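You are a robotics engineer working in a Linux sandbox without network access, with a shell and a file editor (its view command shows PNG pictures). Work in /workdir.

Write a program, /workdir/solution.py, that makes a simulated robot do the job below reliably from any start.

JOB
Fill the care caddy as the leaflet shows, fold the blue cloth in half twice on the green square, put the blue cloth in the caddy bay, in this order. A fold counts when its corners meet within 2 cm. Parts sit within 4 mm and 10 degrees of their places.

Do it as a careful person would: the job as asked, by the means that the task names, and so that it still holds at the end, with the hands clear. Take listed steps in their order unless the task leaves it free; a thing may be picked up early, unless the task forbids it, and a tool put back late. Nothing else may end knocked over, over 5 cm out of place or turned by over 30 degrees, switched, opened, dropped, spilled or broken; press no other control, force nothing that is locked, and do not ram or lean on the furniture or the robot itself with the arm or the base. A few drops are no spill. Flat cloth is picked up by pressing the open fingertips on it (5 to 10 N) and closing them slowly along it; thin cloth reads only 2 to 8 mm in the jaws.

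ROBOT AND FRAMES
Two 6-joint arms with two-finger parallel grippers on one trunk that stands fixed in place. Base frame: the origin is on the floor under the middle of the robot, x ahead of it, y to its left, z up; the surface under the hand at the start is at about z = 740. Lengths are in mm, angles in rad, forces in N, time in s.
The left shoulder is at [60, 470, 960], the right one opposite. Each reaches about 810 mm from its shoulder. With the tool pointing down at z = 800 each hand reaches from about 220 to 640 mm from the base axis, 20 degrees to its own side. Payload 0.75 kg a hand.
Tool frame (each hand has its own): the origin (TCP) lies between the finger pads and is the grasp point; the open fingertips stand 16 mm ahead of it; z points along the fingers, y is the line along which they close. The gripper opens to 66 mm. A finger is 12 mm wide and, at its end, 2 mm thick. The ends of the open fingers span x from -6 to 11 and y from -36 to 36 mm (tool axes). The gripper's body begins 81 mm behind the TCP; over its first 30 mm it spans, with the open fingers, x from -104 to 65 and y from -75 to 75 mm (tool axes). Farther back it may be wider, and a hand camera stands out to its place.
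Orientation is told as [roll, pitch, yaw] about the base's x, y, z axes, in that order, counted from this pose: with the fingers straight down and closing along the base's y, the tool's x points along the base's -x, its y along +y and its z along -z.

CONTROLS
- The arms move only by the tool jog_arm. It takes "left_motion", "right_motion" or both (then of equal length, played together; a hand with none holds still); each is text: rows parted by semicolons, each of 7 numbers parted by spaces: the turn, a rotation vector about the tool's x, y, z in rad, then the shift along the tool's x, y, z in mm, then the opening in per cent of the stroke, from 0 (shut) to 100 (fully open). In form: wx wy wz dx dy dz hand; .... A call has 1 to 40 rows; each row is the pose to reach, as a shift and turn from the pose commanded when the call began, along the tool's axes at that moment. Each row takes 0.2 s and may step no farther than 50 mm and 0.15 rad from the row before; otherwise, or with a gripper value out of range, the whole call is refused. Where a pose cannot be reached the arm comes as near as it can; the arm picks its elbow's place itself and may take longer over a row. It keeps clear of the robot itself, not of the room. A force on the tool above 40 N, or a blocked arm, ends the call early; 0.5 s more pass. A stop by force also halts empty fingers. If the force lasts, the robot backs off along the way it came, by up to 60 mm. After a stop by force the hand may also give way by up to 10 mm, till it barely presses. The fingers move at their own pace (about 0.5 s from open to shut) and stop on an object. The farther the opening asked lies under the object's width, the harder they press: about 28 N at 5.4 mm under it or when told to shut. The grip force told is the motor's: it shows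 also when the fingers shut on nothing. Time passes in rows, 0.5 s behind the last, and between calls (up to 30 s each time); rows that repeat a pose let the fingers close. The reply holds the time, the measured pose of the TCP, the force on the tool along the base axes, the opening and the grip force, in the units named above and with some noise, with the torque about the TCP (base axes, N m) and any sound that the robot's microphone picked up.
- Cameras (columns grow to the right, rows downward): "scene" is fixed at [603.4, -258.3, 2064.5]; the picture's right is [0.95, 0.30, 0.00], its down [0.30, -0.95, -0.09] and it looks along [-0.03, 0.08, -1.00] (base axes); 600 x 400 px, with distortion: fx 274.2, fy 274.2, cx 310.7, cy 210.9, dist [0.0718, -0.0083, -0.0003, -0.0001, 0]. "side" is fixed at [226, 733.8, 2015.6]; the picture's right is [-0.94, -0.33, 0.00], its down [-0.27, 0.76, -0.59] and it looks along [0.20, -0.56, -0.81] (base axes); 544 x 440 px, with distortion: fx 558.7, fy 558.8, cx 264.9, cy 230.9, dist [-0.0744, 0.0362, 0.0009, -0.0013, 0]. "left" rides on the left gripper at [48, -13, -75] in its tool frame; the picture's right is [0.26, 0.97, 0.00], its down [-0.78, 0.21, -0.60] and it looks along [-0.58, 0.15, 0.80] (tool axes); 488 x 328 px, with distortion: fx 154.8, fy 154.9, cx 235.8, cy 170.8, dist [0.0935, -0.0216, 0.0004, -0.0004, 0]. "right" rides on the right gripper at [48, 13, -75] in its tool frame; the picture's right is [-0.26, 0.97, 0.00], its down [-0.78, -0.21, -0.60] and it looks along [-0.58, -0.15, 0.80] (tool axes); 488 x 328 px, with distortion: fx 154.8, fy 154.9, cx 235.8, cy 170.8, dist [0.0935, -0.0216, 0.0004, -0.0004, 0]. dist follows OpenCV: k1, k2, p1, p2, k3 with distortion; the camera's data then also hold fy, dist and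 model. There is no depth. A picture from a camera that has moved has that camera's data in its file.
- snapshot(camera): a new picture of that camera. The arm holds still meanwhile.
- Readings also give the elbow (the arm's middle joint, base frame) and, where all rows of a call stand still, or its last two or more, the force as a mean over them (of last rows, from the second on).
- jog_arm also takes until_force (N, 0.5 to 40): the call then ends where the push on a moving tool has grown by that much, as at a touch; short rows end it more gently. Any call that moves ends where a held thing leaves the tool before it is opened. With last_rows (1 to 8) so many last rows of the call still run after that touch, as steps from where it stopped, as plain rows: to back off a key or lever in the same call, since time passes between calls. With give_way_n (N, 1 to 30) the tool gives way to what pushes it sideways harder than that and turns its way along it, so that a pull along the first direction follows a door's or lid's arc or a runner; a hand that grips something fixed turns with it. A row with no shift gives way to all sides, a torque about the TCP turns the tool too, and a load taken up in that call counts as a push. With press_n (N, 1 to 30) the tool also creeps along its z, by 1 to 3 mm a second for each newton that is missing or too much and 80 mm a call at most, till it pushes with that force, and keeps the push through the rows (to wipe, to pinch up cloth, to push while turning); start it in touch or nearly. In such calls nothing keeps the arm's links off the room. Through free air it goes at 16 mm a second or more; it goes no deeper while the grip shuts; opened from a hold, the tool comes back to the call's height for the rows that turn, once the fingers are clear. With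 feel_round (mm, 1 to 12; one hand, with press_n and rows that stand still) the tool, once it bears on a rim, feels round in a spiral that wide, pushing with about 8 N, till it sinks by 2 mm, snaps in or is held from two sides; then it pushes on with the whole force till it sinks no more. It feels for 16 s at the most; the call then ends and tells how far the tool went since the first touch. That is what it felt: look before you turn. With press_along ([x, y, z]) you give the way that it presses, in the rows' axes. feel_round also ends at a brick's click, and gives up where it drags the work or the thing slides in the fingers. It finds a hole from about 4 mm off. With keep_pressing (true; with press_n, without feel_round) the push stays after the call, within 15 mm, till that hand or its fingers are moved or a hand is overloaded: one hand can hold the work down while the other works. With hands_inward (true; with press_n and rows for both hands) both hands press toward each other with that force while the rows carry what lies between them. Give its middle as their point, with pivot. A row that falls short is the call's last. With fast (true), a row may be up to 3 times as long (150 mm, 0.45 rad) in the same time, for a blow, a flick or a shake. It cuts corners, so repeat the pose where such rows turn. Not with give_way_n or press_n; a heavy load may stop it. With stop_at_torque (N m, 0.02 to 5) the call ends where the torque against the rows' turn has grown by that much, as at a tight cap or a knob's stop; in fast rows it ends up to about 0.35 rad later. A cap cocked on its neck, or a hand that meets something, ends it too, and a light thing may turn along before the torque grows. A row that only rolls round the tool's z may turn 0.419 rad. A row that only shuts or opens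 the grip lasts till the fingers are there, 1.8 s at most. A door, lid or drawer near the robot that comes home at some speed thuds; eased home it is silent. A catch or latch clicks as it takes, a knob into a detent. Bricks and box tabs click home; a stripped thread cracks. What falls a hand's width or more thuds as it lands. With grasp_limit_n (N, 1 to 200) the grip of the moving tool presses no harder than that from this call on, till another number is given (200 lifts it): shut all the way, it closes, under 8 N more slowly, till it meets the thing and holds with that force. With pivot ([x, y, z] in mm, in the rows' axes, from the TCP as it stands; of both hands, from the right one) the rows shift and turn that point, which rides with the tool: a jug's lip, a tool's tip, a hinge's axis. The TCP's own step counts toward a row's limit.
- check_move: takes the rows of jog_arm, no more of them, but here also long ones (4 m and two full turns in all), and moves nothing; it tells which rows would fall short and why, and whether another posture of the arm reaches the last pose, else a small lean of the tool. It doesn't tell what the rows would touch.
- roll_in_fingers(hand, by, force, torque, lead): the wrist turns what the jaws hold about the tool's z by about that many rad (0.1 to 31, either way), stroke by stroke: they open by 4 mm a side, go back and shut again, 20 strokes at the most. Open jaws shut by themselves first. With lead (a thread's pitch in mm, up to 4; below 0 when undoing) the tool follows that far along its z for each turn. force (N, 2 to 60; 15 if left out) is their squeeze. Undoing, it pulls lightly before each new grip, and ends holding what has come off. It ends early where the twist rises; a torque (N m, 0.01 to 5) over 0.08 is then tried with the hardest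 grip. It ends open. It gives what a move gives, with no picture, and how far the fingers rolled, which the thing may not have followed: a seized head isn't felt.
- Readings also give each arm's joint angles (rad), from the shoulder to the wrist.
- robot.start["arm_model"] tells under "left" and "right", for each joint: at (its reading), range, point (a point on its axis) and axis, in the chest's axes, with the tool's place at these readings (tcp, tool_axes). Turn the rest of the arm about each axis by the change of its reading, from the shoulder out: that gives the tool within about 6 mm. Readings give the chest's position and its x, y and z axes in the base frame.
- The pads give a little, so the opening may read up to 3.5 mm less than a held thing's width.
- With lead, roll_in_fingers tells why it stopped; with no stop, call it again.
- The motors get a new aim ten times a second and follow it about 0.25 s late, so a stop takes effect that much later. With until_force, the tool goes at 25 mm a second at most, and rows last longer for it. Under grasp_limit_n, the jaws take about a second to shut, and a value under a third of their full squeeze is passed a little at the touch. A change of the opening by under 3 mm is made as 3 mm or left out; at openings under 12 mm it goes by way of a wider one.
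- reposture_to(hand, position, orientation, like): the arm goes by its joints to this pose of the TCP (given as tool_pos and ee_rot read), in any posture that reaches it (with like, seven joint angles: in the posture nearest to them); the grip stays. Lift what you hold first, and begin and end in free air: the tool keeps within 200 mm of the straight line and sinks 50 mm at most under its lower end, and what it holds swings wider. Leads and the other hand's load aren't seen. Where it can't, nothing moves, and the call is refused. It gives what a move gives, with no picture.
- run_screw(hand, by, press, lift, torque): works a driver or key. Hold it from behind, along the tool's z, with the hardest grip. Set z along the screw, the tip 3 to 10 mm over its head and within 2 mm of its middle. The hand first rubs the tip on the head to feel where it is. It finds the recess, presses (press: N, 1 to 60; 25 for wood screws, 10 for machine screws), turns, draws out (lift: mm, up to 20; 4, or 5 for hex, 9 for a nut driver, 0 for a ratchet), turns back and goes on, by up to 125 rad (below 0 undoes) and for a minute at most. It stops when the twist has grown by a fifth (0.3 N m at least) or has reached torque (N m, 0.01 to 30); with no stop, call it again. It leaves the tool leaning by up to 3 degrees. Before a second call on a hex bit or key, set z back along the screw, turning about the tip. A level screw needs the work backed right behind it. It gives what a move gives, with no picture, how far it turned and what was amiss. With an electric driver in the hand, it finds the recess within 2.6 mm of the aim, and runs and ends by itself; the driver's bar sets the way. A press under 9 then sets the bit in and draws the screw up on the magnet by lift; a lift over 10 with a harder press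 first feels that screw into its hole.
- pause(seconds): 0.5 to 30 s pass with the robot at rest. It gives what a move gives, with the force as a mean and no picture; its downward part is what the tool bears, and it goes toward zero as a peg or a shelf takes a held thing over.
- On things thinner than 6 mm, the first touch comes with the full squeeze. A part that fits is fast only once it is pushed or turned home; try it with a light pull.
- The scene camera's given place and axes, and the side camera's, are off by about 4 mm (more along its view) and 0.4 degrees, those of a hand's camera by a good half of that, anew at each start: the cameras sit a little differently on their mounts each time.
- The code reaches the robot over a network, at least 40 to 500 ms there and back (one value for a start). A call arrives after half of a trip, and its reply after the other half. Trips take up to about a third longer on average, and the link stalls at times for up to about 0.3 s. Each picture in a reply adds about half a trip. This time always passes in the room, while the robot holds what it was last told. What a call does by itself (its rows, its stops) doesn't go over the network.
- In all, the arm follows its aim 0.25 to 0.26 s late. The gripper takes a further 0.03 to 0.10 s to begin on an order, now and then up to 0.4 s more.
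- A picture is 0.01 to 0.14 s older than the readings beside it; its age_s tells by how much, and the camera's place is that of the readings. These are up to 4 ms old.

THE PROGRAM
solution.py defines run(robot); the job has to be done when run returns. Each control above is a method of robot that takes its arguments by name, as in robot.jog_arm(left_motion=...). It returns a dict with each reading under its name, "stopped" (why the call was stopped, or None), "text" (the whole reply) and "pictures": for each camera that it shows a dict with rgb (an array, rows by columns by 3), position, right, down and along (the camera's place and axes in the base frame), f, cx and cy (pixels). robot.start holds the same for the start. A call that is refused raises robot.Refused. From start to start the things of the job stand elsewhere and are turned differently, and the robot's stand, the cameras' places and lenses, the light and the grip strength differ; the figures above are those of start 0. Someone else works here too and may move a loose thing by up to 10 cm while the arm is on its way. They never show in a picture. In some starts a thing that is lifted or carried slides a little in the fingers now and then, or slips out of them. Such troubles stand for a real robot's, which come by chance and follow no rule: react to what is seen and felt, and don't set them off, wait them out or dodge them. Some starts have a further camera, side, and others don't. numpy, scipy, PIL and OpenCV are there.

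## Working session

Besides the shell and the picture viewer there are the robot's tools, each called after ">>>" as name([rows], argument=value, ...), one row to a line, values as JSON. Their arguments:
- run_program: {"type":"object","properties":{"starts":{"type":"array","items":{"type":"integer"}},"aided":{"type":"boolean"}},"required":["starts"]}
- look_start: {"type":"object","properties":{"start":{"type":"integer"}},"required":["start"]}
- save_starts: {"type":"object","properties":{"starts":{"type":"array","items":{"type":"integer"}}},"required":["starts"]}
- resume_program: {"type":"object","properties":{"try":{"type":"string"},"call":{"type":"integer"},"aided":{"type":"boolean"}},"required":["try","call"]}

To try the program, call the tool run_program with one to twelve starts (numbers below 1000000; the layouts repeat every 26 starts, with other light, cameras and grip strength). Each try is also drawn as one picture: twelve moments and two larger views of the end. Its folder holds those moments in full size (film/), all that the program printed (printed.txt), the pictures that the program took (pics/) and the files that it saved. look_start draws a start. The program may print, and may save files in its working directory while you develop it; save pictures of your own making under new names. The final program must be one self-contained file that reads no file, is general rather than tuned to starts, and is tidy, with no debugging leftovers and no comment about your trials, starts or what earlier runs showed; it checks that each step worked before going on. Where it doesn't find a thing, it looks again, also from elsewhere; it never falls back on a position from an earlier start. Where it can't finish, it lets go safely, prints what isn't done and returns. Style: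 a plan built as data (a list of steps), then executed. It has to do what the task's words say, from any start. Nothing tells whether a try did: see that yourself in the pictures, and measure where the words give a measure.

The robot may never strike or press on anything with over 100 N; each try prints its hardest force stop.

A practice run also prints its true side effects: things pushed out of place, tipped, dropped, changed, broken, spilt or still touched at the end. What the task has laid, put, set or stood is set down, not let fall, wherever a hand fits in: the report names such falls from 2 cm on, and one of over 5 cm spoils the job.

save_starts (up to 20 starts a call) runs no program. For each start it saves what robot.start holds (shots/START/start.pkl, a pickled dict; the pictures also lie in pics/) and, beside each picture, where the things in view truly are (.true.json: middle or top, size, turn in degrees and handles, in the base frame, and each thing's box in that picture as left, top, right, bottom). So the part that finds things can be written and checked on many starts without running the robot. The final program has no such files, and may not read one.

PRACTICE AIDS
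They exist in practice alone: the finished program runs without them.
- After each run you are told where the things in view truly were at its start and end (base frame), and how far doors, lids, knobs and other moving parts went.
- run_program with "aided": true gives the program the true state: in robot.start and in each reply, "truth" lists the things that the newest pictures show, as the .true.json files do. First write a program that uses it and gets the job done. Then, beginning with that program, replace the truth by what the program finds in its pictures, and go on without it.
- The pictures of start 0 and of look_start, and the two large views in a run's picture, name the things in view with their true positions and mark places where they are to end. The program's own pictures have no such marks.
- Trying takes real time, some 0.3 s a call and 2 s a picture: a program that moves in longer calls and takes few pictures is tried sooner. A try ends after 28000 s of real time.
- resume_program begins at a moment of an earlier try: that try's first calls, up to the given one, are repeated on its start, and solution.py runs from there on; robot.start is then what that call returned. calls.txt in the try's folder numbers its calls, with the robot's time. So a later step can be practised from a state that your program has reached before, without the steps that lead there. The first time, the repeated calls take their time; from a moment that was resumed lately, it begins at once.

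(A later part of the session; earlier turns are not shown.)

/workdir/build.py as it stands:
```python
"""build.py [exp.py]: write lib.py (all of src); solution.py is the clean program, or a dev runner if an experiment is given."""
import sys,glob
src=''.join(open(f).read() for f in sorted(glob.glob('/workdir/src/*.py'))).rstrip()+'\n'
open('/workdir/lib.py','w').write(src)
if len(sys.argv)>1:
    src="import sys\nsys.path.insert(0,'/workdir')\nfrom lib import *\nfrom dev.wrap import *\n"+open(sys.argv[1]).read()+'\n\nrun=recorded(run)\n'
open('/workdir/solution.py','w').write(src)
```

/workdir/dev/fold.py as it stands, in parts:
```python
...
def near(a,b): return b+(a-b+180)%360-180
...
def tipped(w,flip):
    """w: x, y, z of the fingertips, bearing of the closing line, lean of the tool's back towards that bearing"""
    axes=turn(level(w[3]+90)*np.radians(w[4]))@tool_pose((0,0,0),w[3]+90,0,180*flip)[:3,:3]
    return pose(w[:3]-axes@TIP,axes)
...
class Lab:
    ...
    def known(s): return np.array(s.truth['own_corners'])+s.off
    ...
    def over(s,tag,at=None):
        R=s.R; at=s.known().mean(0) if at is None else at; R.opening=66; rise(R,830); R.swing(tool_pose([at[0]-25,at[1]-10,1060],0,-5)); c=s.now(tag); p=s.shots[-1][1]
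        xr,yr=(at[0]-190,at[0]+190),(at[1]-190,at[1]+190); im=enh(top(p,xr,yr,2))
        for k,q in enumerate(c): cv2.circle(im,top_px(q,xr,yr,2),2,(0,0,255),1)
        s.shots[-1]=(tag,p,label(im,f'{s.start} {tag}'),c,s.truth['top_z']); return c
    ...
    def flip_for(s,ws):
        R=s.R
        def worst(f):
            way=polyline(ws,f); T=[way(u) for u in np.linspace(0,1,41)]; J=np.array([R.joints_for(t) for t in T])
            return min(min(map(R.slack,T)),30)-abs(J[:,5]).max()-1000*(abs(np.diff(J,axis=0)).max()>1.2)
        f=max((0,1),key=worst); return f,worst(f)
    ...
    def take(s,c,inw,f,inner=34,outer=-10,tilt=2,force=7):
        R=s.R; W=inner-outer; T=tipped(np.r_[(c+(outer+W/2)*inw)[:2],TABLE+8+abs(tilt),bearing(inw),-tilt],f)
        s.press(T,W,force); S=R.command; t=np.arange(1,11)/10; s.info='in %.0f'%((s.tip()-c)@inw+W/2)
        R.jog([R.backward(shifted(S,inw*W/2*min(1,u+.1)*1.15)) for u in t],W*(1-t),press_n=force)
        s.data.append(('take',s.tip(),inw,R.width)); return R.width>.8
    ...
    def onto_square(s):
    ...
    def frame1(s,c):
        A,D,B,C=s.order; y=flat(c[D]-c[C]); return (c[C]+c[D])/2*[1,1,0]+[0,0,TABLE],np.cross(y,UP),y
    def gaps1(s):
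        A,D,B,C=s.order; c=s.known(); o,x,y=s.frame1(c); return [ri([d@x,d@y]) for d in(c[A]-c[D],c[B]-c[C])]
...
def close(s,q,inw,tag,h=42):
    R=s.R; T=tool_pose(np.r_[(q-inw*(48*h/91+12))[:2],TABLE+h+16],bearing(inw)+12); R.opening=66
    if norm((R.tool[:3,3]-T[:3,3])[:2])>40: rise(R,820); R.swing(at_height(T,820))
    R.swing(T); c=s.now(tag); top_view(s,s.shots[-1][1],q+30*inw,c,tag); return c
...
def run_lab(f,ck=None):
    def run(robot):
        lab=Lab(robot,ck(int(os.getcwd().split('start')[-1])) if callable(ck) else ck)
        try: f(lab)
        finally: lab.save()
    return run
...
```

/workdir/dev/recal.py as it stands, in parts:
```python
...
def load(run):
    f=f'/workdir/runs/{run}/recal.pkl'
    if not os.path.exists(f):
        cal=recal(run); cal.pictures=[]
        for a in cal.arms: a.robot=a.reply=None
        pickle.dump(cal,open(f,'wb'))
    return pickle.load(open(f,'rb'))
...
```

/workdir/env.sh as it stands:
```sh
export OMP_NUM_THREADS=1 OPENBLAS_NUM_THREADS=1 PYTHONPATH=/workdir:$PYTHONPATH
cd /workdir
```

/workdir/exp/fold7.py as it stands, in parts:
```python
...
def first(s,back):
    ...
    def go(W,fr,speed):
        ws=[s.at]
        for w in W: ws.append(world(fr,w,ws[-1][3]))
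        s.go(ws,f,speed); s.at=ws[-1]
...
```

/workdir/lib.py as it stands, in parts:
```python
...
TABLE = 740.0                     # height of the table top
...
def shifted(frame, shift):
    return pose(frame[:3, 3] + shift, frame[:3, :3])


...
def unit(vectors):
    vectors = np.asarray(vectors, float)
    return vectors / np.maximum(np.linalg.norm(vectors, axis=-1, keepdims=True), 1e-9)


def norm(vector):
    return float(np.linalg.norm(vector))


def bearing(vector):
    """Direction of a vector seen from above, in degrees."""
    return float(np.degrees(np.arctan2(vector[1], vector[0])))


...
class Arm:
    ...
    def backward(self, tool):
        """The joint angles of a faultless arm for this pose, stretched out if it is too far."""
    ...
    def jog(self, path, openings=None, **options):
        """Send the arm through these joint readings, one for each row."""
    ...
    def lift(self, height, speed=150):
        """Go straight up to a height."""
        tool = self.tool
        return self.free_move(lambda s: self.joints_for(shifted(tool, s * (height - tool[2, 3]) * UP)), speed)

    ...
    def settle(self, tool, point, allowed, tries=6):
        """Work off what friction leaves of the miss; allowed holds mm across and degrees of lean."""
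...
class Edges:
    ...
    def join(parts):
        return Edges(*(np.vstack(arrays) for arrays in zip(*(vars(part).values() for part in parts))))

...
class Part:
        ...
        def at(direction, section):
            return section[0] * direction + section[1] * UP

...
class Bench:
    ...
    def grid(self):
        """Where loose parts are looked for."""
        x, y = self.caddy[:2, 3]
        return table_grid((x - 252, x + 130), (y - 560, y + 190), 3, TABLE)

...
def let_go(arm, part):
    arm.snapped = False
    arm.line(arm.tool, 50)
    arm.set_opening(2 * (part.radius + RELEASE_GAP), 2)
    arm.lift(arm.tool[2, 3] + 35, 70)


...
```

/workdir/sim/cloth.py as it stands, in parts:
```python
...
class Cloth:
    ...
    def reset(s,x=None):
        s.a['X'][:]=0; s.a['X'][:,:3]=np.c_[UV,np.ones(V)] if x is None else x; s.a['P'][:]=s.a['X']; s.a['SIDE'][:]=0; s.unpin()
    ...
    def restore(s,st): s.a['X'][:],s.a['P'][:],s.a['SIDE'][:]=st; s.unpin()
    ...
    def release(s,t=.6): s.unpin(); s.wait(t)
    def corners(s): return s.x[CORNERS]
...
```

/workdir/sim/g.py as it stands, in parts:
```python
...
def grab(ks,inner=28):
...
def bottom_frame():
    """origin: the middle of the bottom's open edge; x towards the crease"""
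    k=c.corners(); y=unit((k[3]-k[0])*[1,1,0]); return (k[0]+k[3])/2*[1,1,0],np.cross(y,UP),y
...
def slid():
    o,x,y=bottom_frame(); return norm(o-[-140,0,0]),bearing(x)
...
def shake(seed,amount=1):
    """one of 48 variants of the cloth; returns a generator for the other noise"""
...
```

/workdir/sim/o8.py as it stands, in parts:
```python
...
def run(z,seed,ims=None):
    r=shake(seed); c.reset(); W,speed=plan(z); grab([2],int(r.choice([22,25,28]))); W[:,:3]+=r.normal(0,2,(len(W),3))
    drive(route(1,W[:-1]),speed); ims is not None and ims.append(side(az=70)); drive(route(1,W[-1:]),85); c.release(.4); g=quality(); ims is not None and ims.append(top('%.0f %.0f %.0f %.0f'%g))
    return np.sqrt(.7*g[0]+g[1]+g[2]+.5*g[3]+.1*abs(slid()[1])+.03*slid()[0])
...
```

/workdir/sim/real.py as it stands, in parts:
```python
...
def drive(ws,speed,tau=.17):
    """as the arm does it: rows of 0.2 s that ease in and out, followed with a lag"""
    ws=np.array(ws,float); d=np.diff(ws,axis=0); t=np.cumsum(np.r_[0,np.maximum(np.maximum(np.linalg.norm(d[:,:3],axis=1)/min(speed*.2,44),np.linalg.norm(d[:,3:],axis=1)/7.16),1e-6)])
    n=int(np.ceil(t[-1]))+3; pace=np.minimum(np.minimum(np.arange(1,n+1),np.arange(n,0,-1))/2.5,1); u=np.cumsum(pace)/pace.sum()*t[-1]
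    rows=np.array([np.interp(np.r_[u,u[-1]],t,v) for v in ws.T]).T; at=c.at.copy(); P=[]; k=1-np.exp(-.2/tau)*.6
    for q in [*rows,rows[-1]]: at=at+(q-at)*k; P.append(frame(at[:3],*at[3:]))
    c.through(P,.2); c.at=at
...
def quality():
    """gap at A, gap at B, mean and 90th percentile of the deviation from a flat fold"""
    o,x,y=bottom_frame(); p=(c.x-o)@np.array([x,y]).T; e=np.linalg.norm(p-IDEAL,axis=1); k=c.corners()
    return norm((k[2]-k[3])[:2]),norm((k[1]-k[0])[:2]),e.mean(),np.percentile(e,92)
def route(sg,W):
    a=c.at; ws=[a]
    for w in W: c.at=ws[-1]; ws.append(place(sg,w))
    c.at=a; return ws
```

```bash
cd /workdir; cat sim/cloth.py sim/g.py; ls runs | sed 's/_start.*//' | uniq -c | tr '\n' ' '; python - <<'E'
import json
t=json.load(open('/workdir/start0/pics/000_scene.true.json')) if False else None
import pickle
n,state,truth,_=pickle.load(open('/workdir/runs/048_start31/ck_0076.pkl','rb'))
print(truth['blue cloth'])
E
```

```text
import numpy as np,cv2,os
from sim.jit import Jit
N=17; V=N*N; CELL=280/(N-1); T=2*(N-1)**2
SRC='''
def broad():
    ncand=0
    for j in range(T):
        c=(X[TA[j]]+X[TB[j]]+X[TC[j]])*0.33333
        for i in range(V):
            if sq(X[i]-c)<520.:
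                if OK[j*V+i]>0 and ncand<29000:
                    CV[ncand]=i; CT[ncand]=j; ncand+=1
            else: SIDE[j*V+i]=0
def narrow():
    ncon=0
    for k in range(ncand):
        i=CV[k]; j=CT[k]; a=X[TA[j]]; e1=X[TB[j]]-a; e2=X[TC[j]]-a; p=X[i]-a
        m=cross(e1,e2); r=1./(sq(m)+1e-6); u=dot(cross(p,e2),m)*r; v=dot(cross(e1,p),m)*r; kk=j*V+i
        lo=min(min(u,v),1.-u-v); m=m*sqrt(r); h=dot(p,m)
        if lo>-0.12 and abs(h)<5. and ncon<5000:
            if SIDE[kk]==0:
                SIDE[kk]=1
                if h<0.: SIDE[kk]=2
            if SIDE[kk]==2:
                m=-m; h=-h
            if h<thick+1.2:
                w=max(1.-u-v,0.); u=max(u,0.); v=max(v,0.); r=1./(u+v+w); u*=r; v*=r; w*=r
                KV[ncon]=i; KA[ncon]=TA[j]; KB[ncon]=TB[j]; KC[ncon]=TC[j]; KN[ncon]=m; KU[ncon]=u; KW[ncon]=w; KQ[ncon]=v
                KM[ncon]=1./(1.+u*u+v*v+w*w); ncon+=1
        else: SIDE[kk]=0
def step():
    for i in range(V):
        p=X[i]; v=(p-P[i])*fade+grav; P[i]=p; X[i]=p+v
    for k in range(nbend):
        i=BA[k]; j=BB[k]; kk=BC[k]; d=X[i]+X[kk]-X[j]*2.; h=sq(d)*BL[k]; e2=d-P[i]-P[kk]+P[j]*2.
        d=d*(BK[k]*(1.+h*h*hard)/(1.+h*soft))+e2*min(0.12,bdamp+BK[k]*bfric/sqrt(sq(e2)+1e-14))
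        e1=X[i]-X[kk]; e1=e1*(BK[k]*spread*h/sqrt(sq(e1)+1.))
        X[i]+=e1-d; X[kk]-=d+e1; X[j]+=d+d
    for k in range(nedge):
        i=EA[k]; j=EB[k]; d=X[j]-X[i]; r=1./sqrt(sq(d)+1e-6); h=1.-EL[k]*r; d=d*max(h*EK[k],h*ED[k]); X[i]+=d; X[j]-=d
    for k in range(ncon):
        i=KV[k]; ia=KA[k]; ib=KB[k]; ic=KC[k]; w=KW[k]; u=KU[k]; v=KQ[k]; m=KN[k]
        d=X[i]-X[ia]*w-X[ib]*u-X[ic]*v; h=thick-dot(d,m)
        if h>0.:
            h=min(h,shove); d=d-(P[i]-P[ia]*w-P[ib]*u-P[ic]*v); d=d-m*dot(d,m)
            d=(m*h-d*min(1.,mucc*h/sqrt(sq(d)+1e-14)))*KM[k]
            X[i]+=d; X[ia]-=d*w; X[ib]-=d*u; X[ic]-=d*v
    for k in range(npin):
        ia=PA[k]; ib=PB[k]; ic=PC[k]; w=PW[k]; u=PU[k]; v=PQ[k]; PT[k]+=PD[k]
        d=(PT[k]-X[ia]*w-X[ib]*u-X[ic]*v)*PK[k]; d=d*min(1.,cap/sqrt(sq(d)+1e-12)); X[ia]+=d*w; X[ib]+=d*u; X[ic]+=d*v
    for i in range(V):
        p=X[i]; h=1.-zof(p)
        if h>0.:
            d=(p-P[i])*plane; X[i]=p+up*h-d*min(1.,mu*h/sqrt(sq(d)+1e-14))
def run():
    broad()
    for irun in range(nouter):
        narrow()
        for jrun in range(ninner): step()
'''
A={'X':('v',V),'P':('v',V),'OK':('i',T*V),'SIDE':('i',T*V),'KN':('v',5001),'PT':('v',200),'PD':('v',200)}
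for names,kind,n in(('TA TB TC','i',T),('CV CT','i',30000),('KV KA KB KC','i',5001),('KU KW KQ KM','f',5001),('BA BB BC EA EB','i',1500),('BK BL EL EK ED','f',1500),('PA PB PC','i',200),('PW PU PQ PK','f',200)):
    A.update({k:(kind,n) for k in names.split()})
IDX=np.arange(V).reshape(N,N); UV=np.stack(np.meshgrid(*[np.linspace(-140,140,N)]*2,indexing='ij'),-1).reshape(-1,2)
TRI=np.array([t for i in range(N-1) for j in range(N-1) for a,b,c,d in[(IDX[i,j],IDX[i+1,j],IDX[i+1,j+1],IDX[i,j+1])] for t in(((a,b,c),(a,c,d)) if (i+j)%2==0 else ((a,b,d),(b,c,d)))])
CORNERS=[IDX[0,0],IDX[-1,0],IDX[-1,-1],IDX[0,-1]]
DEFAULT=dict(soft=0.,bfric=0.,spread=.9,hard=1.2,stretch=100,squash=.0035,push=.2,mode=0,ell=16,twist=.5,shear=.15,mu=.39,mucc=1.12,air=3.5,bdamp=.0023)
class Cloth:
    def __init__(s,dt=float(os.environ.get('DT',.001)),**kw):
        s.j=j=Jit(SRC,A,dict(V=V,T=T)); s.a=a=j.a; s.dt=dt; s.frame=.025
        a['TA'][:],a['TB'][:],a['TC'][:]=TRI.T
        ij=np.stack(np.divmod(np.arange(V),N),1); a['OK'][:]=(np.abs(ij[TRI][:,:,None]-ij[None,None]).sum(3).min(1)>1).ravel()
        s.config(**kw); s.reset()
    def config(s,**kw):
        s.p=p={**DEFAULT,**kw}; a=s.a; dt=s.dt; E=[];B=[]
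        k=9810*p['ell']**3/CELL**4*dt*dt; sh=p['shear']*(dt/.0005)**2; st=p['stretch']*(dt/.0005)**2
        for di,dj in((1,1),(1,-1),(1,0),(0,1)):
            diag=di and dj
            for par in(0,1):
                for i in range(N):
                    for j in range(N):
                        if (i if di else j)%2==par and 0<=i+di<N and 0<=j+dj<N and (not diag or [1,(i+j)%2==0,dj>0,dj<0][p['mode']]): E.append((IDX[i,j],IDX[i+di,j+dj],CELL*np.hypot(di,dj),g:=.5*(sh/(1+sh) if diag else st/(1+st)),min(g,.5*(p['squash'] if diag else p['push'])*(dt/.0005)**2)))
            for par in(0,1,2):
                for i in range(N):
                    for j in range(N):
                        if (i if di else j)%3==par and min(i-di,j-dj,j+dj)>=0 and max(i+di,j+dj,j-dj)<N:
                            B.append((IDX[i-di,j-dj],IDX[i,j],IDX[i+di,j+dj],k*p['twist']/4 if diag else k*(1-p['twist']/2),.25/CELL**2/(di*di+dj*dj)))
        for names,L in(('EA EB EL EK ED',E),('BA BB BC BK BL',B)):
            for n,col in zip(names.split(),zip(*L)): a[n][:len(L)]=col
        s.j.set(soft=p['soft'],bfric=p['bfric'],spread=p['spread']*CELL,hard=p['hard'],nedge=len(E),nbend=len(B),fade=1-p['air']*dt,grav=[0,0,-9810*dt*dt],bdamp=p['bdamp']*dt/.0005,thick=2.,mu=p['mu'],mucc=p['mucc'],up=[0,0,1],plane=[1,1,0],ninner=5,nouter=round(s.frame/dt/5),cap=1000*dt,shove=60*dt)
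    def reset(s,x=None):
        s.a['X'][:]=0; s.a['X'][:,:3]=np.c_[UV,np.ones(V)] if x is None else x; s.a['P'][:]=s.a['X']; s.a['SIDE'][:]=0; s.unpin()
    def state(s): return s.a['X'].copy(),s.a['P'].copy(),s.a['SIDE'].astype(np.int8)
    def restore(s,st): s.a['X'][:],s.a['P'][:],s.a['SIDE'][:]=st; s.unpin()
    @property
    def x(s): return s.a['X'][:,:3].astype(float)
    def unpin(s): s.j.set(npin=0); s.n=0
    def pin(s,tris,bary,k=.5):
        n=s.n=len(tris); a=s.a; s.j.set(npin=n); tris=np.array(tris); bary=np.array(bary)
        a['PA'][:n],a['PB'][:n],a['PC'][:n]=tris.T; a['PW'][:n],a['PU'][:n],a['PQ'][:n]=bary.T; a['PK'][:n]=k/(bary**2).sum(1)
        at=(s.x[tris]*bary[...,None]).sum(1); a['PT'][:n,:3]=at; return at
    def advance(s,targets=None):
        if s.n: s.a['PD'][:s.n,:3]=(targets-s.a['PT'][:s.n,:3])*(s.dt/s.frame)
        s.j('run')
    def wait(s,t):
        for _ in range(round(t/s.frame)): s.advance(s.a['PT'][:s.n,:3].copy())
    def under(s,p,reach=0.):
        """every layer under the point: (triangle, weights)"""
        P=s.x[TRI]; e1,e2,q=P[:,1,:2]-P[:,0,:2],P[:,2,:2]-P[:,0,:2],p[:2]-P[:,0,:2]; cr=lambda a,b:a[:,0]*b[:,1]-a[:,1]*b[:,0]
        det=cr(e1,e2)+1e-9; u,v=cr(q,e2)/det,cr(e1,q)/det; b=np.c_[1-u-v,u,v]
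        return [(TRI[k],b[k]) for k in np.nonzero(b.min(1)>=0)[0]]
    def pinch(s,tip,W,t=.6):
        """tip: pose of the point between the fingertips (tool axes); both fingers stick to all layers under them"""
        hits=[];loc=[]
        for side in(-1,1):
            for x in(-5,0,5):
                h=s.under(tip[:3,3]+tip[:3,0]*x+tip[:3,1]*side*W/2); h.sort(key=lambda h:h[1]@s.x[h[0],2])
                for layer,hit in enumerate(h): hits.append(hit); loc.append((x,side,layer,len(h)))
        if not hits: return False
        loc=np.array(loc,float); at=s.pin(*zip(*hits),k=.1); layers=loc[:,3].max()
        end=tip[:3,3]+loc[:,:1]*tip[:3,0]*[1,1,0]+(loc[:,1]*(2+2*loc[:,2]))[:,None]*tip[:3,1]; end[:,2]=1.5+2*loc[:,2]
        rel=(s.x-tip[:3,3])@tip[:3,:3]; mid=(abs(rel[:,1])<W/2-6)&(abs(rel[:,0])<40); n=round(t/s.frame)
        for k in range(n):
            if k<n/4: s.a['X'][mid,2]+=.06
            s.advance(at+(end-at)*(k+1)/n)
        rel=(s.x-tip[:3,3])@tip[:3,:3]; up=-rel[:,2]
        inside=np.nonzero((abs(rel[:,1])<9+2*layers)&(abs(rel[:,0])<9+.3*up)&(up>7))[0]
        hits+=[((i,i,i),(1.,0,0)) for i in inside]; at=s.pin(*zip(*hits),k=.1)
        s.local=(at-tip[:3,3])@tip[:3,:3]; s.local[len(loc):,1]=s.local[len(loc):,1].clip(-2*layers,2*layers); s.tip=tip
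        s.move(lambda u:tip,.1); return True
    def press(s,tip,W):
        hits=[h for side in(-1,1) for x in(-5,5) for h in s.under(tip[:3,3]+tip[:3,0]*x+tip[:3,1]*side*W/2)]
        if not hits: return False
        at=s.pin(*zip(*hits),k=.1); at[:,2]=np.minimum(at[:,2],1+2*(len(hits)-1)//4); s.local=(at-tip[:3,3])@tip[:3,:3]; s.move(lambda u:tip,.2); return True
    def move(s,way,t,each=None):
        n=max(round(t/s.frame),1)
        for k in range(n):
            s.tip=way((k+1)/n); s.advance(s.local@s.tip[:3,:3].T+s.tip[:3,3] if s.n else None)
            if each: each(k/n)
    def through(s,poses,t=.2):
        """linear steps of the held points through these poses, t seconds each"""
        s.frame,f=.05,s.frame; s.j.set(nouter=round(s.frame/s.dt/5)); n=max(round(t/s.frame),1)
        for P in poses:
            a=s.a['PT'][:s.n,:3].astype(float); b=s.local@P[:3,:3].T+P[:3,3]; s.tip=P
            for k in range(n): s.advance(a+(b-a)*(k+1)/n)
        s.frame=f; s.j.set(nouter=round(s.frame/s.dt/5))
    def release(s,t=.6): s.unpin(); s.wait(t)
    def corners(s): return s.x[CORNERS]
def draw(x,az=0,el=90,size=260,span=400,centre=(0,0,0),tip=None):
    """x up and y left when seen from above; the first top face is blue, the under face orange"""
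    a,e=np.radians([az,el]); fw=np.array([np.cos(a)*np.cos(e),np.sin(a)*np.cos(e),-np.sin(e)]); rt=np.array([np.sin(a),-np.cos(a),0]); dn=np.cross(fw,rt)
    px=lambda p:((np.stack([(p-centre)@rt,(p-centre)@dn],-1)/span+.5)*size*16).astype(np.int32)
    im=np.full((size,size,3),(150,175,140),np.uint8); P=x[TRI]; n=np.cross(P[:,1]-P[:,0],P[:,2]-P[:,0]); n/=np.linalg.norm(n,axis=1)[:,None]+1e-9
    key=-(P.mean(1)@fw) if el<80 else P[:,:,2].mean(1)
    if el<80: key=key*.2+P[:,:,2].mean(1)
    edge=(abs(UV).max(1)>139)
    for k in np.argsort(key):
        f=n[k]@fw; sh=.45+.55*abs(n[k]@[.4,.3,.86]); col=np.array((235,160,90) if f<0 else (90,170,245))*sh
        q=px(P[k]); cv2.fillConvexPoly(im,q,col.tolist(),cv2.LINE_8,4); m=edge[TRI[k]]
        if m.sum()==2 and abs(UV[TRI[k]][m][0]-UV[TRI[k]][m][1]).min()<1: cv2.line(im,*map(tuple,q[m].tolist()),(0,0,0),1,cv2.LINE_AA,4)
    for k,q in enumerate(px(x[CORNERS])//16): cv2.circle(im,tuple(q.tolist()),2,(0,0,255),-1); cv2.putText(im,str(k),tuple((q+3).tolist()),0,.35,(255,255,255),1)
    if tip is not None: cv2.line(im,*map(tuple,px(np.array([tip[:3,3],tip[:3,3]-60*tip[:3,2]])).tolist()),(30,30,30),2,cv2.LINE_AA,4)
    return im
"""corner grasps; the edge x=+140 is folded towards -x: A=2 -> D=3, B=1 -> C=0"""
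from sim.fold import *
from lib import unit,level,bearing,UP,norm,blend
def material(uv):
    P=UV[TRI]; e1,e2,q=P[:,1]-P[:,0],P[:,2]-P[:,0],uv-P[:,0]; cr=lambda a,b:a[:,0]*b[:,1]-a[:,1]*b[:,0]
    det=cr(e1,e2); u,v=cr(q,e2)/det,cr(e1,q)/det; b=np.c_[1-u-v,u,v]; k=b.min(1).argmax(); return TRI[k],b[k]
def frame(p,yaw,lean=0):
    """x across, y along the closing line (inward at the pinch, outward at the goal), z up the fingers"""
    return pose(p,turn([0,0,np.radians(yaw-90)])@turn([-np.radians(lean),0,0]))
_h={}
def grab(ks,inner=28):
    hits=[];loc=[]
    for n,k in enumerate(ks):
        if (k,inner) not in _h:
            q=UV[CORNERS[k]]; d=-unit(q); a=np.array([-d[1],d[0]]); _h[k,inner]=[(material(q+d*(inner-z)+a*x),z) for z in(0,6,12) for x in(-5,5)]
        for h,z in _h[k,inner]: hits.append(h); loc.append((z,n))
    at=c.pin(*zip(*hits),k=.15); loc=np.array(loc,float); tip=at[loc[:,0]==0].mean(0); inw=unit((tip-at[loc[:,0]==12].mean(0))*[1,1,0]); tip[2]=min(tip[2],3*len(ks))
    F=frame(tip,bearing(inw)); L0=(at-tip)@F[:3,:3]; L1=np.c_[np.sign(L0[:,0])*5,2.2*(loc[:,1]-loc[:,1].mean()),loc[:,0]+1]
    for u in np.linspace(0,1,13)[1:]:
        th=u*np.pi/2; c.advance((L0*(1-u)+u*np.c_[L1[:,0],L1[:,1]*np.sin(th)-L1[:,2]*np.cos(th),L1[:,2]*np.sin(th)])@F[:3,:3].T+tip)
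    c.local=L1; c.tip=F; c.at=np.r_[tip,bearing(inw),0]; return tip,bearing(inw)
def to(*ws,speed=110):
    for w in ws:
        w=np.array(w,float); w[2]=max(w[2],6); t=max(norm(w[:3]-c.at[:3])/speed,norm(w[3:]-c.at[3:])/60,.1); n=int(np.ceil(t/.15))
        c.through([frame(q[:3],*q[3:]) for q in np.linspace(c.at,w,n+1)[1:]],.15); c.at=w
def near(a,b): return b+(a-b+180)%360-180
def arc(goal,out,apex,lean=20,short=28,h=16,sharp=0,n=12,each=None):
    a=c.at.copy(); e=np.r_[(goal-short*level(out))[:2],h]; out=near(out,a[3])
    for u in np.linspace(0,1,n+1)[1:]:
        th=np.pi*u; to(np.r_[a[:3]+(e-a[:3])*((1-sharp)*(1-np.cos(th))/2+sharp*u)+np.sin(th)*UP*(apex-h/2),a[3]+(out-a[3])*min(1,u/.85),lean*np.clip(2.5*u-1.5,0,1)]); each and each(u)
def top(t=''): return label(draw(c.x,0,90,200,400),t)
def side(t='',az=60,el=30):
    T=c.tip.copy(); T[:3,2]*=-1; return label(draw(c.x,az,el,200,400,(0,0,30),T),t)
def show(): return c.corners().round().astype(int).tolist()
def bottom_frame():
    """origin: the middle of the bottom's open edge; x towards the crease"""
    k=c.corners(); y=unit((k[3]-k[0])*[1,1,0]); return (k[0]+k[3])/2*[1,1,0],np.cross(y,UP),y
def place(sgn,w):
    """w: along from the open edge, out from the middle line to the corner's side, height, yaw (as for side +), lean"""
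    o,x,y=bottom_frame(); return np.r_[(o+w[0]*x+sgn*w[1]*y)[:2],w[2],near(bearing(x)+sgn*w[3],c.at[3]),w[4]]
def result():
    k=c.corners(); return norm(k[2]-k[3]),norm(k[1]-k[0]),np.linalg.norm(c.x-c.x[IDX[::-1].ravel()],axis=1).mean()
def slid():
    o,x,y=bottom_frame(); return norm(o-[-140,0,0]),bearing(x)
_cfg={}
def shake(seed,amount=1):
    """one of 48 variants of the cloth; returns a generator for the other noise"""
    k=seed%48
    if k not in _cfg:
        r=np.random.default_rng(k+1000); n=r.standard_normal(9).clip(-1.7,1.7); u=(k*.618)%1
        c.config(ell=16*np.exp(.12*n[0]),mu=.37*np.exp(.1*n[1]),mucc=1.2*np.exp(.12*n[2]),shear=.22*np.exp(.6*n[3]),twist=.45+.12*n[4],spread=(.8-.7*u)*np.exp(.3*n[5]),squash=.002*np.exp(.8*n[6]),
                 bfric=.1+.6*u,soft=2*u*np.exp(.4*n[7]),hard=1.1-.7*u,air=3,push=.15,mode=k%4)
        _cfg[k]=c.p,{q:c.j.get(q) for q in('nedge','nbend')},{q:c.a[q].copy() for q in 'EA EB EL EK ED BA BB BC BK BL'.split()}
    p,cnt,arr=_cfg[k]; c.p=p; c.j.set(**{q:int(v) for q,v in cnt.items()},mu=p['mu'],mucc=p['mucc'],spread=p['spread']*CELL,**{q:p[q] for q in('bfric','soft','hard')})
    for q,v in arr.items(): c.a[q][:]=v
    return np.random.default_rng(seed)
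def grab_at(p,inw):
    """every layer under the inner finger at p is caught, with what lies outward of it stood up in the jaws"""
    hits=[];loc=[]; H=c.under(np.r_[p[:2],0]); H.sort(key=lambda h:h[1]@c.x[h[0],2]); a=np.array([-inw[1],inw[0]])
    for n,(tri,b) in enumerate(H):
        J=(UV[tri[1:]]-UV[tri[0]]).T@np.linalg.pinv((c.x[tri[1:],:2]-c.x[tri[0],:2]).T); q=b@UV[tri]
        for z in(0,10,20):
            for x in(-5,5):
                m=q+unit(J@-inw[:2])*z+unit(J@a)*x
                if abs(m).max()<=140: hits.append(material(m)); loc.append((z,n,x))
    if len(hits)<2: return False
    at=c.pin(*zip(*hits),k=.15); loc=np.array(loc,float); tip=np.r_[p[:2],2*len(H)]
    F=frame(tip,bearing(inw)); L0=(at-tip)@F[:3,:3]; L1=np.c_[-loc[:,2],2.3*(loc[:,1]-(len(H)-1)/2),loc[:,0]+1]
    for u in np.linspace(0,1,17)[1:]:
        th=u*np.pi/2; off=L1[:,1]; Lr=np.c_[L1[:,0],off*np.sin(th)-L1[:,2]*np.cos(th),L1[:,2]*np.sin(th)+off*np.cos(th)]; k=min(1,2*u)
        c.advance((L0*(1-k)+k*Lr)@F[:3,:3].T+tip)
    c.local=L1; c.tip=F; c.at=np.r_[tip,bearing(inw),0]; return len(H)
      1 003       4 004       1 005       3 006       3 007       3 008       1 009       1 010       1 011       1 012       1 013       1 014       1 015       1 016       1 017       1 018       1 019       1 020       1 021       1 022       1 023       1 024       1 025       1 026       1 027       1 028       1 029       1 030       1 031       1 032       1 033       1 034       1 035       1 036       4 037       1 038      12 039       2 040       3 041       1 042      12 043       9 044       1 045       1 046       1 047      10 048       1 049       1 050       1 051       6 052       6 053 {'name': 'blue cloth', 'centre': [378.0, -527.0, 746.0], 'corners': [[310.0, -587.0, 742.0], [452.0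, -595.0, 748.0], [453.0, -471.0, 743.0], [309.0, -453.0, 755.0]], 'top_z': 763.0, 'own_corners': [[314.0, -586.0, 746.0], [314.0, -579.0, 741.0], [310.0, -587.0, 742.0], [308.0, -580.0, 754.0]], 'lies_open': 0.28}
```

```bash
cd /workdir; tail -n 6 exp/cloth6.py | cut -c1-260; for r in 016 023 024; do echo "# $r"; (cat runs/${r}_start*/full.txt 2>/dev/null || cat runs/${r}_start*/printed.txt) | cut -c1-230 | head -n 24; done; sed -n 135,138p dev/clothlib.py | cut -c1-260; cat exp/fold6.py | cut -c1-250; for r in 049 050 051; do grep -v '^   \[' runs/${r}_start*/full.txt | cut -c1-200; done
```

```text
    for f in(2,5) if V==0 else ():
        inw=unit((c[0]/3+M*2/3-c[3])*[1,1,0]); p=c[3]+30*inw
        s.slide(p,p-20*inw,bearing(inw)+90,0,force=f,speed=25); c=s.corners(f'slide {f}')
    inw=unit((c[0]/3+M*2/3-c[3])*[1,1,0])
    s.pinch2(c[3]+35*inw,bearing(inw),0,34); s.snap('top pinch'); R.lift(R.tool[2,3]+35,50); s.snap('lifted'); print(R.width,s.show(s.shots[-1][3]))
run=run_lab(main,'/workdir/runs/008_start24/ck_0047.pkl')
# 016
  pinch slack 23 z 748.9 742.9 tilt -0.7 w 0.0 [2.3 0.5] [5.5 1.3]
  release at [127.8 144.6  16. ] w 0.0
  pinch slack 20 z 759.3 742.7 tilt -0.7 w 0.0 [2.9 0.2] [5.5 0.7]
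  release at [133.8 143.6  16.6] w 0.0
  pinch slack 13 z 755.8 742.4 tilt -1.1 w 0.0 [5.7 1.6] [10.   2.2]
  release at [146.1 147.3  15.4] w 0.0
[[-118, 162, 1], [-133, -119, 1], [150, -136, 1], [158, 143, 3]]
slack 33.644283339130226
[ 32.5 -30.2  16.5] [[-118, 162, 1], [-133, -119, 1], [150, -136, 1], [158, 143, 3]]
  release at [ 23.5 -37.1  28. ] w 33.6
dog ear [[-118, 162, 1], [-133, -119, 1], [150, -136, 1], [158, 143, 3]] top 743.0 open 1.0
== checkpoint 79 dog ear
  slide z 767.5 757.7 tilt 0.1 miss [ 2.4 -2.1  0.1] [-15.9  -3.9   7. ]
slide 2 [[-105, 176, 1], [-121, -105, 1], [162, -126, 1], [175, 154, 3]] top 743.0 open 1.0
  slide z 769.0 757.8 tilt -0.4 miss [ 4.  -2.3 -0. ] [-17.   -5.4   8.3]
slide 5 [[-87, 190, 1], [-109, -91, 1], [174, -116, 1], [191, 164, 3]] top 743.0 open 1.0
  pinch slack 21 z 750.4 741.6 tilt -0.3 w 0.0 [1.5 0.5] [3.8 1. ]
0.0 [[-66, 203, 1], [-96, -77, 1], [186, -104, 1], [201, 174, 4]]
calls 54 wall 139 cpu 1
# 023
  pinch slack 62 z 748.8 741.3 tilt -0.1 w 2.3 [ 1.1 -0. ] [ 2.  -1.4]
envelope [[-59, -30, 3], [-141, -111, 1], [143, -122, 1], [3, 22, 24]] top 769.0 open 0.54
== checkpoint 59 envelope
  stroke h 9: 13.4 9.7 [[-59, -30, 3], [-141, -111, 1], [143, -121, 1], [2, 18, 18]]
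  stroke h 9: 14.1 10.7 [[-59, -30, 3], [-141, -111, 1], [143, -121, 1], [2, 17, 18]]
9 3 [[-59, -30, 3], [-141, -111, 1], [143, -121, 1], [2, 17, 18]] top 769.0 open 0.54
  stroke h 9: 13.8 11.9 [[-104, -60, 3], [-141, -112, 1], [143, -121, 1], [2, 17, 18]]
  stroke h 9: 13.1 8.7 [[-104, -60, 3], [-141, -112, 1], [143, -121, 1], [2, 17, 18]]
9 0 [[-104, -60, 3], [-141, -112, 1], [143, -121, 1], [2, 17, 18]] top 766.0 open 0.54
  stroke h 6: 9.5 3.7 [[-104, -60, 3], [-141, -112, 1], [143, -120, 1], [2, 14, 16]]
  stroke h 6: 9.0 5.3 [[-104, -60, 3], [-141, -112, 1], [143, -120, 1], [2, 14, 16]]
6 3 [[-104, -60, 3], [-141, -112, 1], [143, -120, 1], [2, 14, 16]] top 767.0 open 0.54
  stroke h 6: 9.3 6.4 [[-104, -60, 3], [-141, -112, 1], [143, -120, 1], [2, 14, 16]]
  stroke h 6: 9.7 6.5 [[-104, -59, 3], [-141, -112, 1], [143, -120, 1], [2, 14, 16]]
6 0 [[-104, -59, 3], [-141, -112, 1], [143, -120, 1], [2, 14, 16]] top 767.0 open 0.54
calls 60 wall 123 cpu 2
# 024
3 (0, 46, 35, 0, 0, 12) w 2.5 drift [4. 1.]
   slack 75 tip z 12 held [-8. -0.  3.] free [25.  3. 23.]
2 (0, 46, 35, 0, 40, 15) w 2.3 drift [5. 1.]
   slack 40 tip z 19 held [-2.  2. 18.] free [44. -2.  6.]
1 (0, 56, 22, 0, 0, 12) w 2.1 drift [1. 1.]
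   slack 53 tip z 21 held [ 1. -6. 22.] free [11. -7. 17.]
0 (0, 56, 22, 0, 40, 15) w 1.9 drift [1. 1.]
   slack 60 tip z 24 held [-1.  2. 24.] free [ -1. -21.   2.]
end [[-50, 34, 2], [-20, -24, 17], [12, 8, 2], [16, 23, 23]] top 779.0 open 0.54
calls 47 wall 129 cpu 2
def stroke(s,a,b,h,opening=0,across=False,speed=70,first=None):
    R=s.R; d=flat(b-a); T=s.tip_pose(np.r_[a[:2],TABLE+h],bearing(d)+(0 if across else 90)); R.opening=opening
    R.swing(shifted(T,UP*45)); R.line(shifted(T,UP*((first or h)-h+2)-d*4),90); z0=s.tip()[2]-TABLE
    G=shifted(T,(b-a)*[1,1,0]); R.line(G,speed); z1=s.tip()[2]-TABLE; R.lift(805,120); c=s.now(); print('  stroke h %.0f: %.1f %.1f'%(h,z0,z1),s.show(c)); return c
from dev.fold import *
W1=np.c_[[[137,-31,50],[-30,-28,84],[-8,38,122],[-4,120,24],[133,21,169],[43,108,67],[13,124,17]],[205,195,170,140,150,140,130],[0]*6+[15]].tolist()
HIGH=[[70,50,90],[120,100,160],[43,34,69]]; LOW=[[45,45,50],[40,34,60]]
def main(s):
    s.onto_square(); s.ck('flat')
    s.first(W1,'one',speed=151); A,D,B,C=s.order
    def frame(j,sg):
        def f(c): o,x,y=s.frame1(c); return c[j]*[1,1,0]+[0,0,TABLE],x,sg*y
        return f
    fa,fb=frame(D,-1),frame(C,1)
    for n,f in(('A',fa),('B',fb)): o,x,y=f(s.known()); close(s,o,unit(x+y),'c'+n)
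    s.ck('one'); last=None
    for t in range(5):
        c=s.known(); ea,eb=rel(fa(c),c[A]),rel(fb(c),c[B]); print('  state',ea,eb,s.truth['top_z']-TABLE)
        if max(norm(ea),norm(eb))>70: break
        n='B' if t%2==0 else 'A'; k,j,f,e=(A,D,fa,ea) if n=='A' else (B,C,fb,eb); high=norm(e)>18 or t<2
        relay(s,[k],[j],f,HIGH if high else LOW,'c'+n+('h' if high else 'l'),end=(15,16,17),thick=1.5 if e[0]<-22 else 0); whole(s,'whole'); s.ck('r')
        print('   now',rel(fa(s.known()),s.known()[A]),rel(fb(s.known()),s.known()[B]),s.truth['top_z']-TABLE)
run=run_lab(main)
calls 8 wall 22 cpu 1
calls 8 wall 20 cpu 1
calls 8 wall 22 cpu 1
```

```bash
cd /workdir; . ./env.sh; cat > sim/pool5.py <<'E'
from sim.real import *
M1=np.c_[[[137,-31,50],[-30,-28,84],[-8,38,122],[-4,120,24],[133,21,169],[43,108,67],[13,124,17]],[205,195,170,140,150,140,130],[0]*6+[15]].astype(float)
def gaps2():
    o,x,y=bottom_frame(); k=c.corners(); return [round(float(d@e)) for d in(k[2]-k[3],k[1]-k[0]) for e in(x,y)]
def one(seed,deep,inner=25):
    r=shake(seed); c.reset(); W=M1.copy(); W[1:3,0]-=deep; grab([2],inner); drive(route(1,W[:-1]),151); drive(route(1,W[-1:]),85); c.release(.4); return gaps2()
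if __name__=='__main__':
    pool=[]
    for seed in range(48):
        out=[]
        for deep in(-40,-20,0,15,30):
            g=one(seed,deep); out.append('%3d,%3d'%tuple(g[2:]))
            if np.hypot(*g[:2])<14 and abs(g[3])<14 and -48<g[2]<60: pool.append((seed,g,c.state()))
        if seed<16: print(seed,'bfric %.2f ell %.0f'%(c.p['bfric'],c.p['ell']),' | '.join(out))
    pickle.dump(pool,open('sim/pool5.pkl','wb')); print(len(pool),np.histogram([p[1][2] for p in pool],range(-48,61,6)))
E
DT=.00125 timeout 500 python -m sim.pool5
```

```text
0 bfric 0.10 ell 15  43, -5 |  16,  0 |   1,  0 | -25,  4 |  39,  9
1 bfric 0.47 ell 18  36,  2 |  20,  1 |   1,  2 |  -2, 11 | -33, 21
2 bfric 0.24 ell 16  43, -9 |  18, -3 |   5, -3 | -24,  1 | -29, 35
3 bfric 0.61 ell 14  61,  5 |  48,  4 |  24,  4 |  24,  2 |  14,  9
4 bfric 0.38 ell 16  35,  0 |   7,  0 |   1,  1 | -27, 13 |  31,  5
5 bfric 0.15 ell 15  70,  7 |  41,  4 |  15,  1 |   1,  3 |  -4,  9
6 bfric 0.52 ell 18  36, -8 |  17, -2 |  -1, -6 | -31,  2 | -37,  5
7 bfric 0.30 ell 14 137, 45 | 127, 40 | 137, 68 | 119, 43 | 116, 39
8 bfric 0.67 ell 15  45, -5 |  18, -2 |   1,  1 |  35,  4 | -25, 13
9 bfric 0.44 ell 17  43,  2 |  35,  1 |  13,  2 |   1,  3 | -24, 18
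10 bfric 0.21 ell 13  65,  4 |  40,  6 |  36, 36 |   1,  2 |   2,  4
11 bfric 0.58 ell 15 163, 58 | 156, 57 | 149, 53 | 139, 57 | 130, 42
12 bfric 0.35 ell 15  50, -1 |  33,  0 |   7,  1 | -19,  3 | -22, 19
13 bfric 0.12 ell 17  36,  0 |  14,  1 |   2,  2 | -28, 11 |  63, 13
14 bfric 0.49 ell 15  38, -5 |  34, -5 |   1,  1 |  20, 12 | -36, 20
15 bfric 0.26 ell 14  94, 16 |  76, 10 |  64,  8 |  51,  6 |  41,  5
146 (array([ 0,  1,  5,  1,  5,  1,  1,  6, 35,  8, 16,  7,  5, 19, 15,  9,  8,
        4]), array([-48, -42, -36, -30, -24, -18, -12,  -6,   0,   6,  12,  18,  24,
        30,  36,  42,  48,  54,  60]))
```

```bash
cd /workdir; . ./env.sh; cat > sim/o9.py <<'E'
"""mend corner B (overshoot or undershoot) without moving A"""
from sim.pool5 import *
NAME=sys.argv[1]; OVER=NAME[0]=='o'
def make():
    pool=[p for p in pickle.load(open('sim/pool5.pkl','rb')) if (p[1][2]<-14 if OVER else p[1][2]>12)]
    for seed in range(48) if OVER else ():
        for deep,inner in((20,22),(12,28),(24,25)):
            g=one(seed,deep,inner)
            if np.hypot(*g[:2])<14 and abs(g[3])<14 and -48<g[2]<-14: pool.append((seed,g,c.state()))
    return pool
W0={'o1':[[50,50,50],[100,80,90],[50,45,60]],'o2':[[40,30,30],[70,40,45],[40,30,35]],'u1':[[70,60,50],[30,55,80],[10,35,55]]}[NAME]
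def plan(z):
    W=np.array(W0)+[20,16,16]*z[1:10].reshape(-1,3); W[:,2]=W[:,2].clip(15); W=np.r_[W,[[15+4*z[10],15+4*z[11],15]]]
    return np.c_[W,45+15*z[12]*np.array([.5,1,.5,0]),[0,0,0,-15]],np.clip(130*np.exp(.3*z[0]),60,220)
def path(W):
    o,x,y=bottom_frame(); o=c.corners()[0]*[1,1,0]; return [c.at]+[np.r_[(o+w[0]*x+w[1]*y)[:2],w[2],near(bearing(x)+w[3],c.at[3]),w[4]] for w in W]
def run(z,n,ims=None):
    seed,g,st=POOL[n%len(POOL)]; shake(seed); r=np.random.default_rng(n); c.restore(st); W,speed=plan(z); grab([1],int(r.choice([22,25,28]))); W[:,:3]+=r.normal(0,1.5,(len(W),3))
    drive(path(W[:-1]),speed); drive(path(W[-1:]),85); c.release(.4); g=quality(); ims is not None and ims.append(top('%.0f %.0f %.0f %.0f'%g))
    return np.sqrt(g[0]+g[1]+g[2]+.5*g[3]+.1*abs(slid()[1]))
def f(z,it): return np.mean([run(z,it*21+k*7) for k in range(3)])**2+.03*z@z
def report(z,best):
    pickle.dump(z,open(f'sim/o9{NAME}.pkl','wb')); W,v=plan(z); print(W.round().astype(int).tolist(),round(v)); out=[]; ims=[]
    for n in range(0,len(POOL),max(len(POOL)//16,1)): run(z,n,ims); out.append('%d>%.0f/%.0f/%.0f'%(POOL[n][1][2],*np.array(quality())[[0,1,3]]))
    print(*out,flush=True); grid(ims[:12],6,f'v/o9{NAME}.png',.8)
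POOL=make(); print(len(POOL)); report(np.zeros(13),0)
cma(f,np.zeros(13),1,int(sys.argv[2]),lam=16,show=20,report=report,seeded=True,pool=False)
E
(DT=.00125 nohup python -m sim.o9 o1 60 > sim/o9o1.log 2>&1 &); (DT=.00125 nohup python -m sim.o9 u1 60 > sim/o9u1.log 2>&1 &)
cat > exp/fold8.py <<'E'
from dev.fold import *
M1=np.c_[[[137,-31,50],[-30,-28,84],[-8,38,122],[-4,120,24],[133,21,169],[43,108,67],[13,124,17]],[205,195,170,140,150,140,130],[0]*6+[15]].astype(float)
def nudge(s,k,j,frame,tag,tilt,back=25,high=30):
    """carry corner k onto corner j, low"""
    R=s.R; c=s.known(); fr=frame(c); o,x,y=fr; inw=unit(x+y); b=bearing(inw); before=rel(fr,c[k]); p=c[k]+34*inw
    ws=[np.r_[p[:2],TABLE+3,b,-tilt],np.r_[(o+(34+back)*inw)[:2],TABLE+high,b,-tilt],np.r_[(o+34*inw)[:2],TABLE+12,b,-tilt]]
    f,sl=s.flip_for(ws)
    if not s.take(c[k],inw,f,tilt=tilt): print(tag,before,'EMPTY',rel(fr,s.now()[k])); s.let_go(40); close(s,o,inw,tag); return
    w=R.width; grip=s.tip()-c[k]; s.go(ws[:2],f,90); c=s.now(tag+' high'); high=rel(fr,c[k]-s.tip()+o); moved=rel(fr,c[j])
    e=np.r_[(c[j]+grip)[:2],TABLE+11,b,-tilt]; s.go([ws[1],e],f,60); R.settle(tipped(e,f),TIP,(1.5,3),2); c=s.now(tag+' low'); fr2=frame(c); tip=s.tip()
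    S=R.command; t=np.arange(1,4)/3; R.jog([R.backward(shifted(S,-inw*22*u)) for u in t],44*t); R.lift(800,100); c=close(s,fr2[0],inw,tag); fr3=frame(c)
    print(tag,before,'tilt',tilt,'w',w,'grip',rel((0*o,x,y),grip)[:2],'held',high,'bottom',moved,rel(fr,fr2[0])[:2],rel(fr,fr3[0])[:2],'tip',rel(fr3,tip),'->',rel(fr3,c[k]),s.gaps1(),s.truth['top_z']-TABLE)
def main(s):
    s.onto_square(); s.ck('flat'); W=M1.copy(); W[1:3,0]+=[0,12,12,20][s.start//26%4]
    s.first(W,'one',speed=151); A,D,B,C=s.order
    def frame(j,sg):
        def f(c): o,x,y=s.frame1(c); return c[j]*[1,1,0]+[0,0,TABLE],x,sg*y
        return f
    fa,fb=frame(D,-1),frame(C,1); print('one',s.info,s.w,s.gaps1(),s.truth['top_z']-TABLE); s.ck('one')
    for t in range(3):
        c=s.known(); ea,eb=rel(fa(c),c[A]),rel(fb(c),c[B])
        if max(norm(ea),norm(eb))>75 or max(norm(ea[:2]),norm(eb[:2]))<7: break
        n='B' if norm(eb)>norm(ea) else 'A'; k,j,f,e=(A,D,fa,ea) if n=='A' else (B,C,fb,eb)
        nudge(s,k,j,f,'c'+n,2 if e[0]<-18 else .7); s.ck('r')
    s.over('end')
run=run_lab(main)
E
python build.py exp/fold8.py
```

```text
(no output)
```

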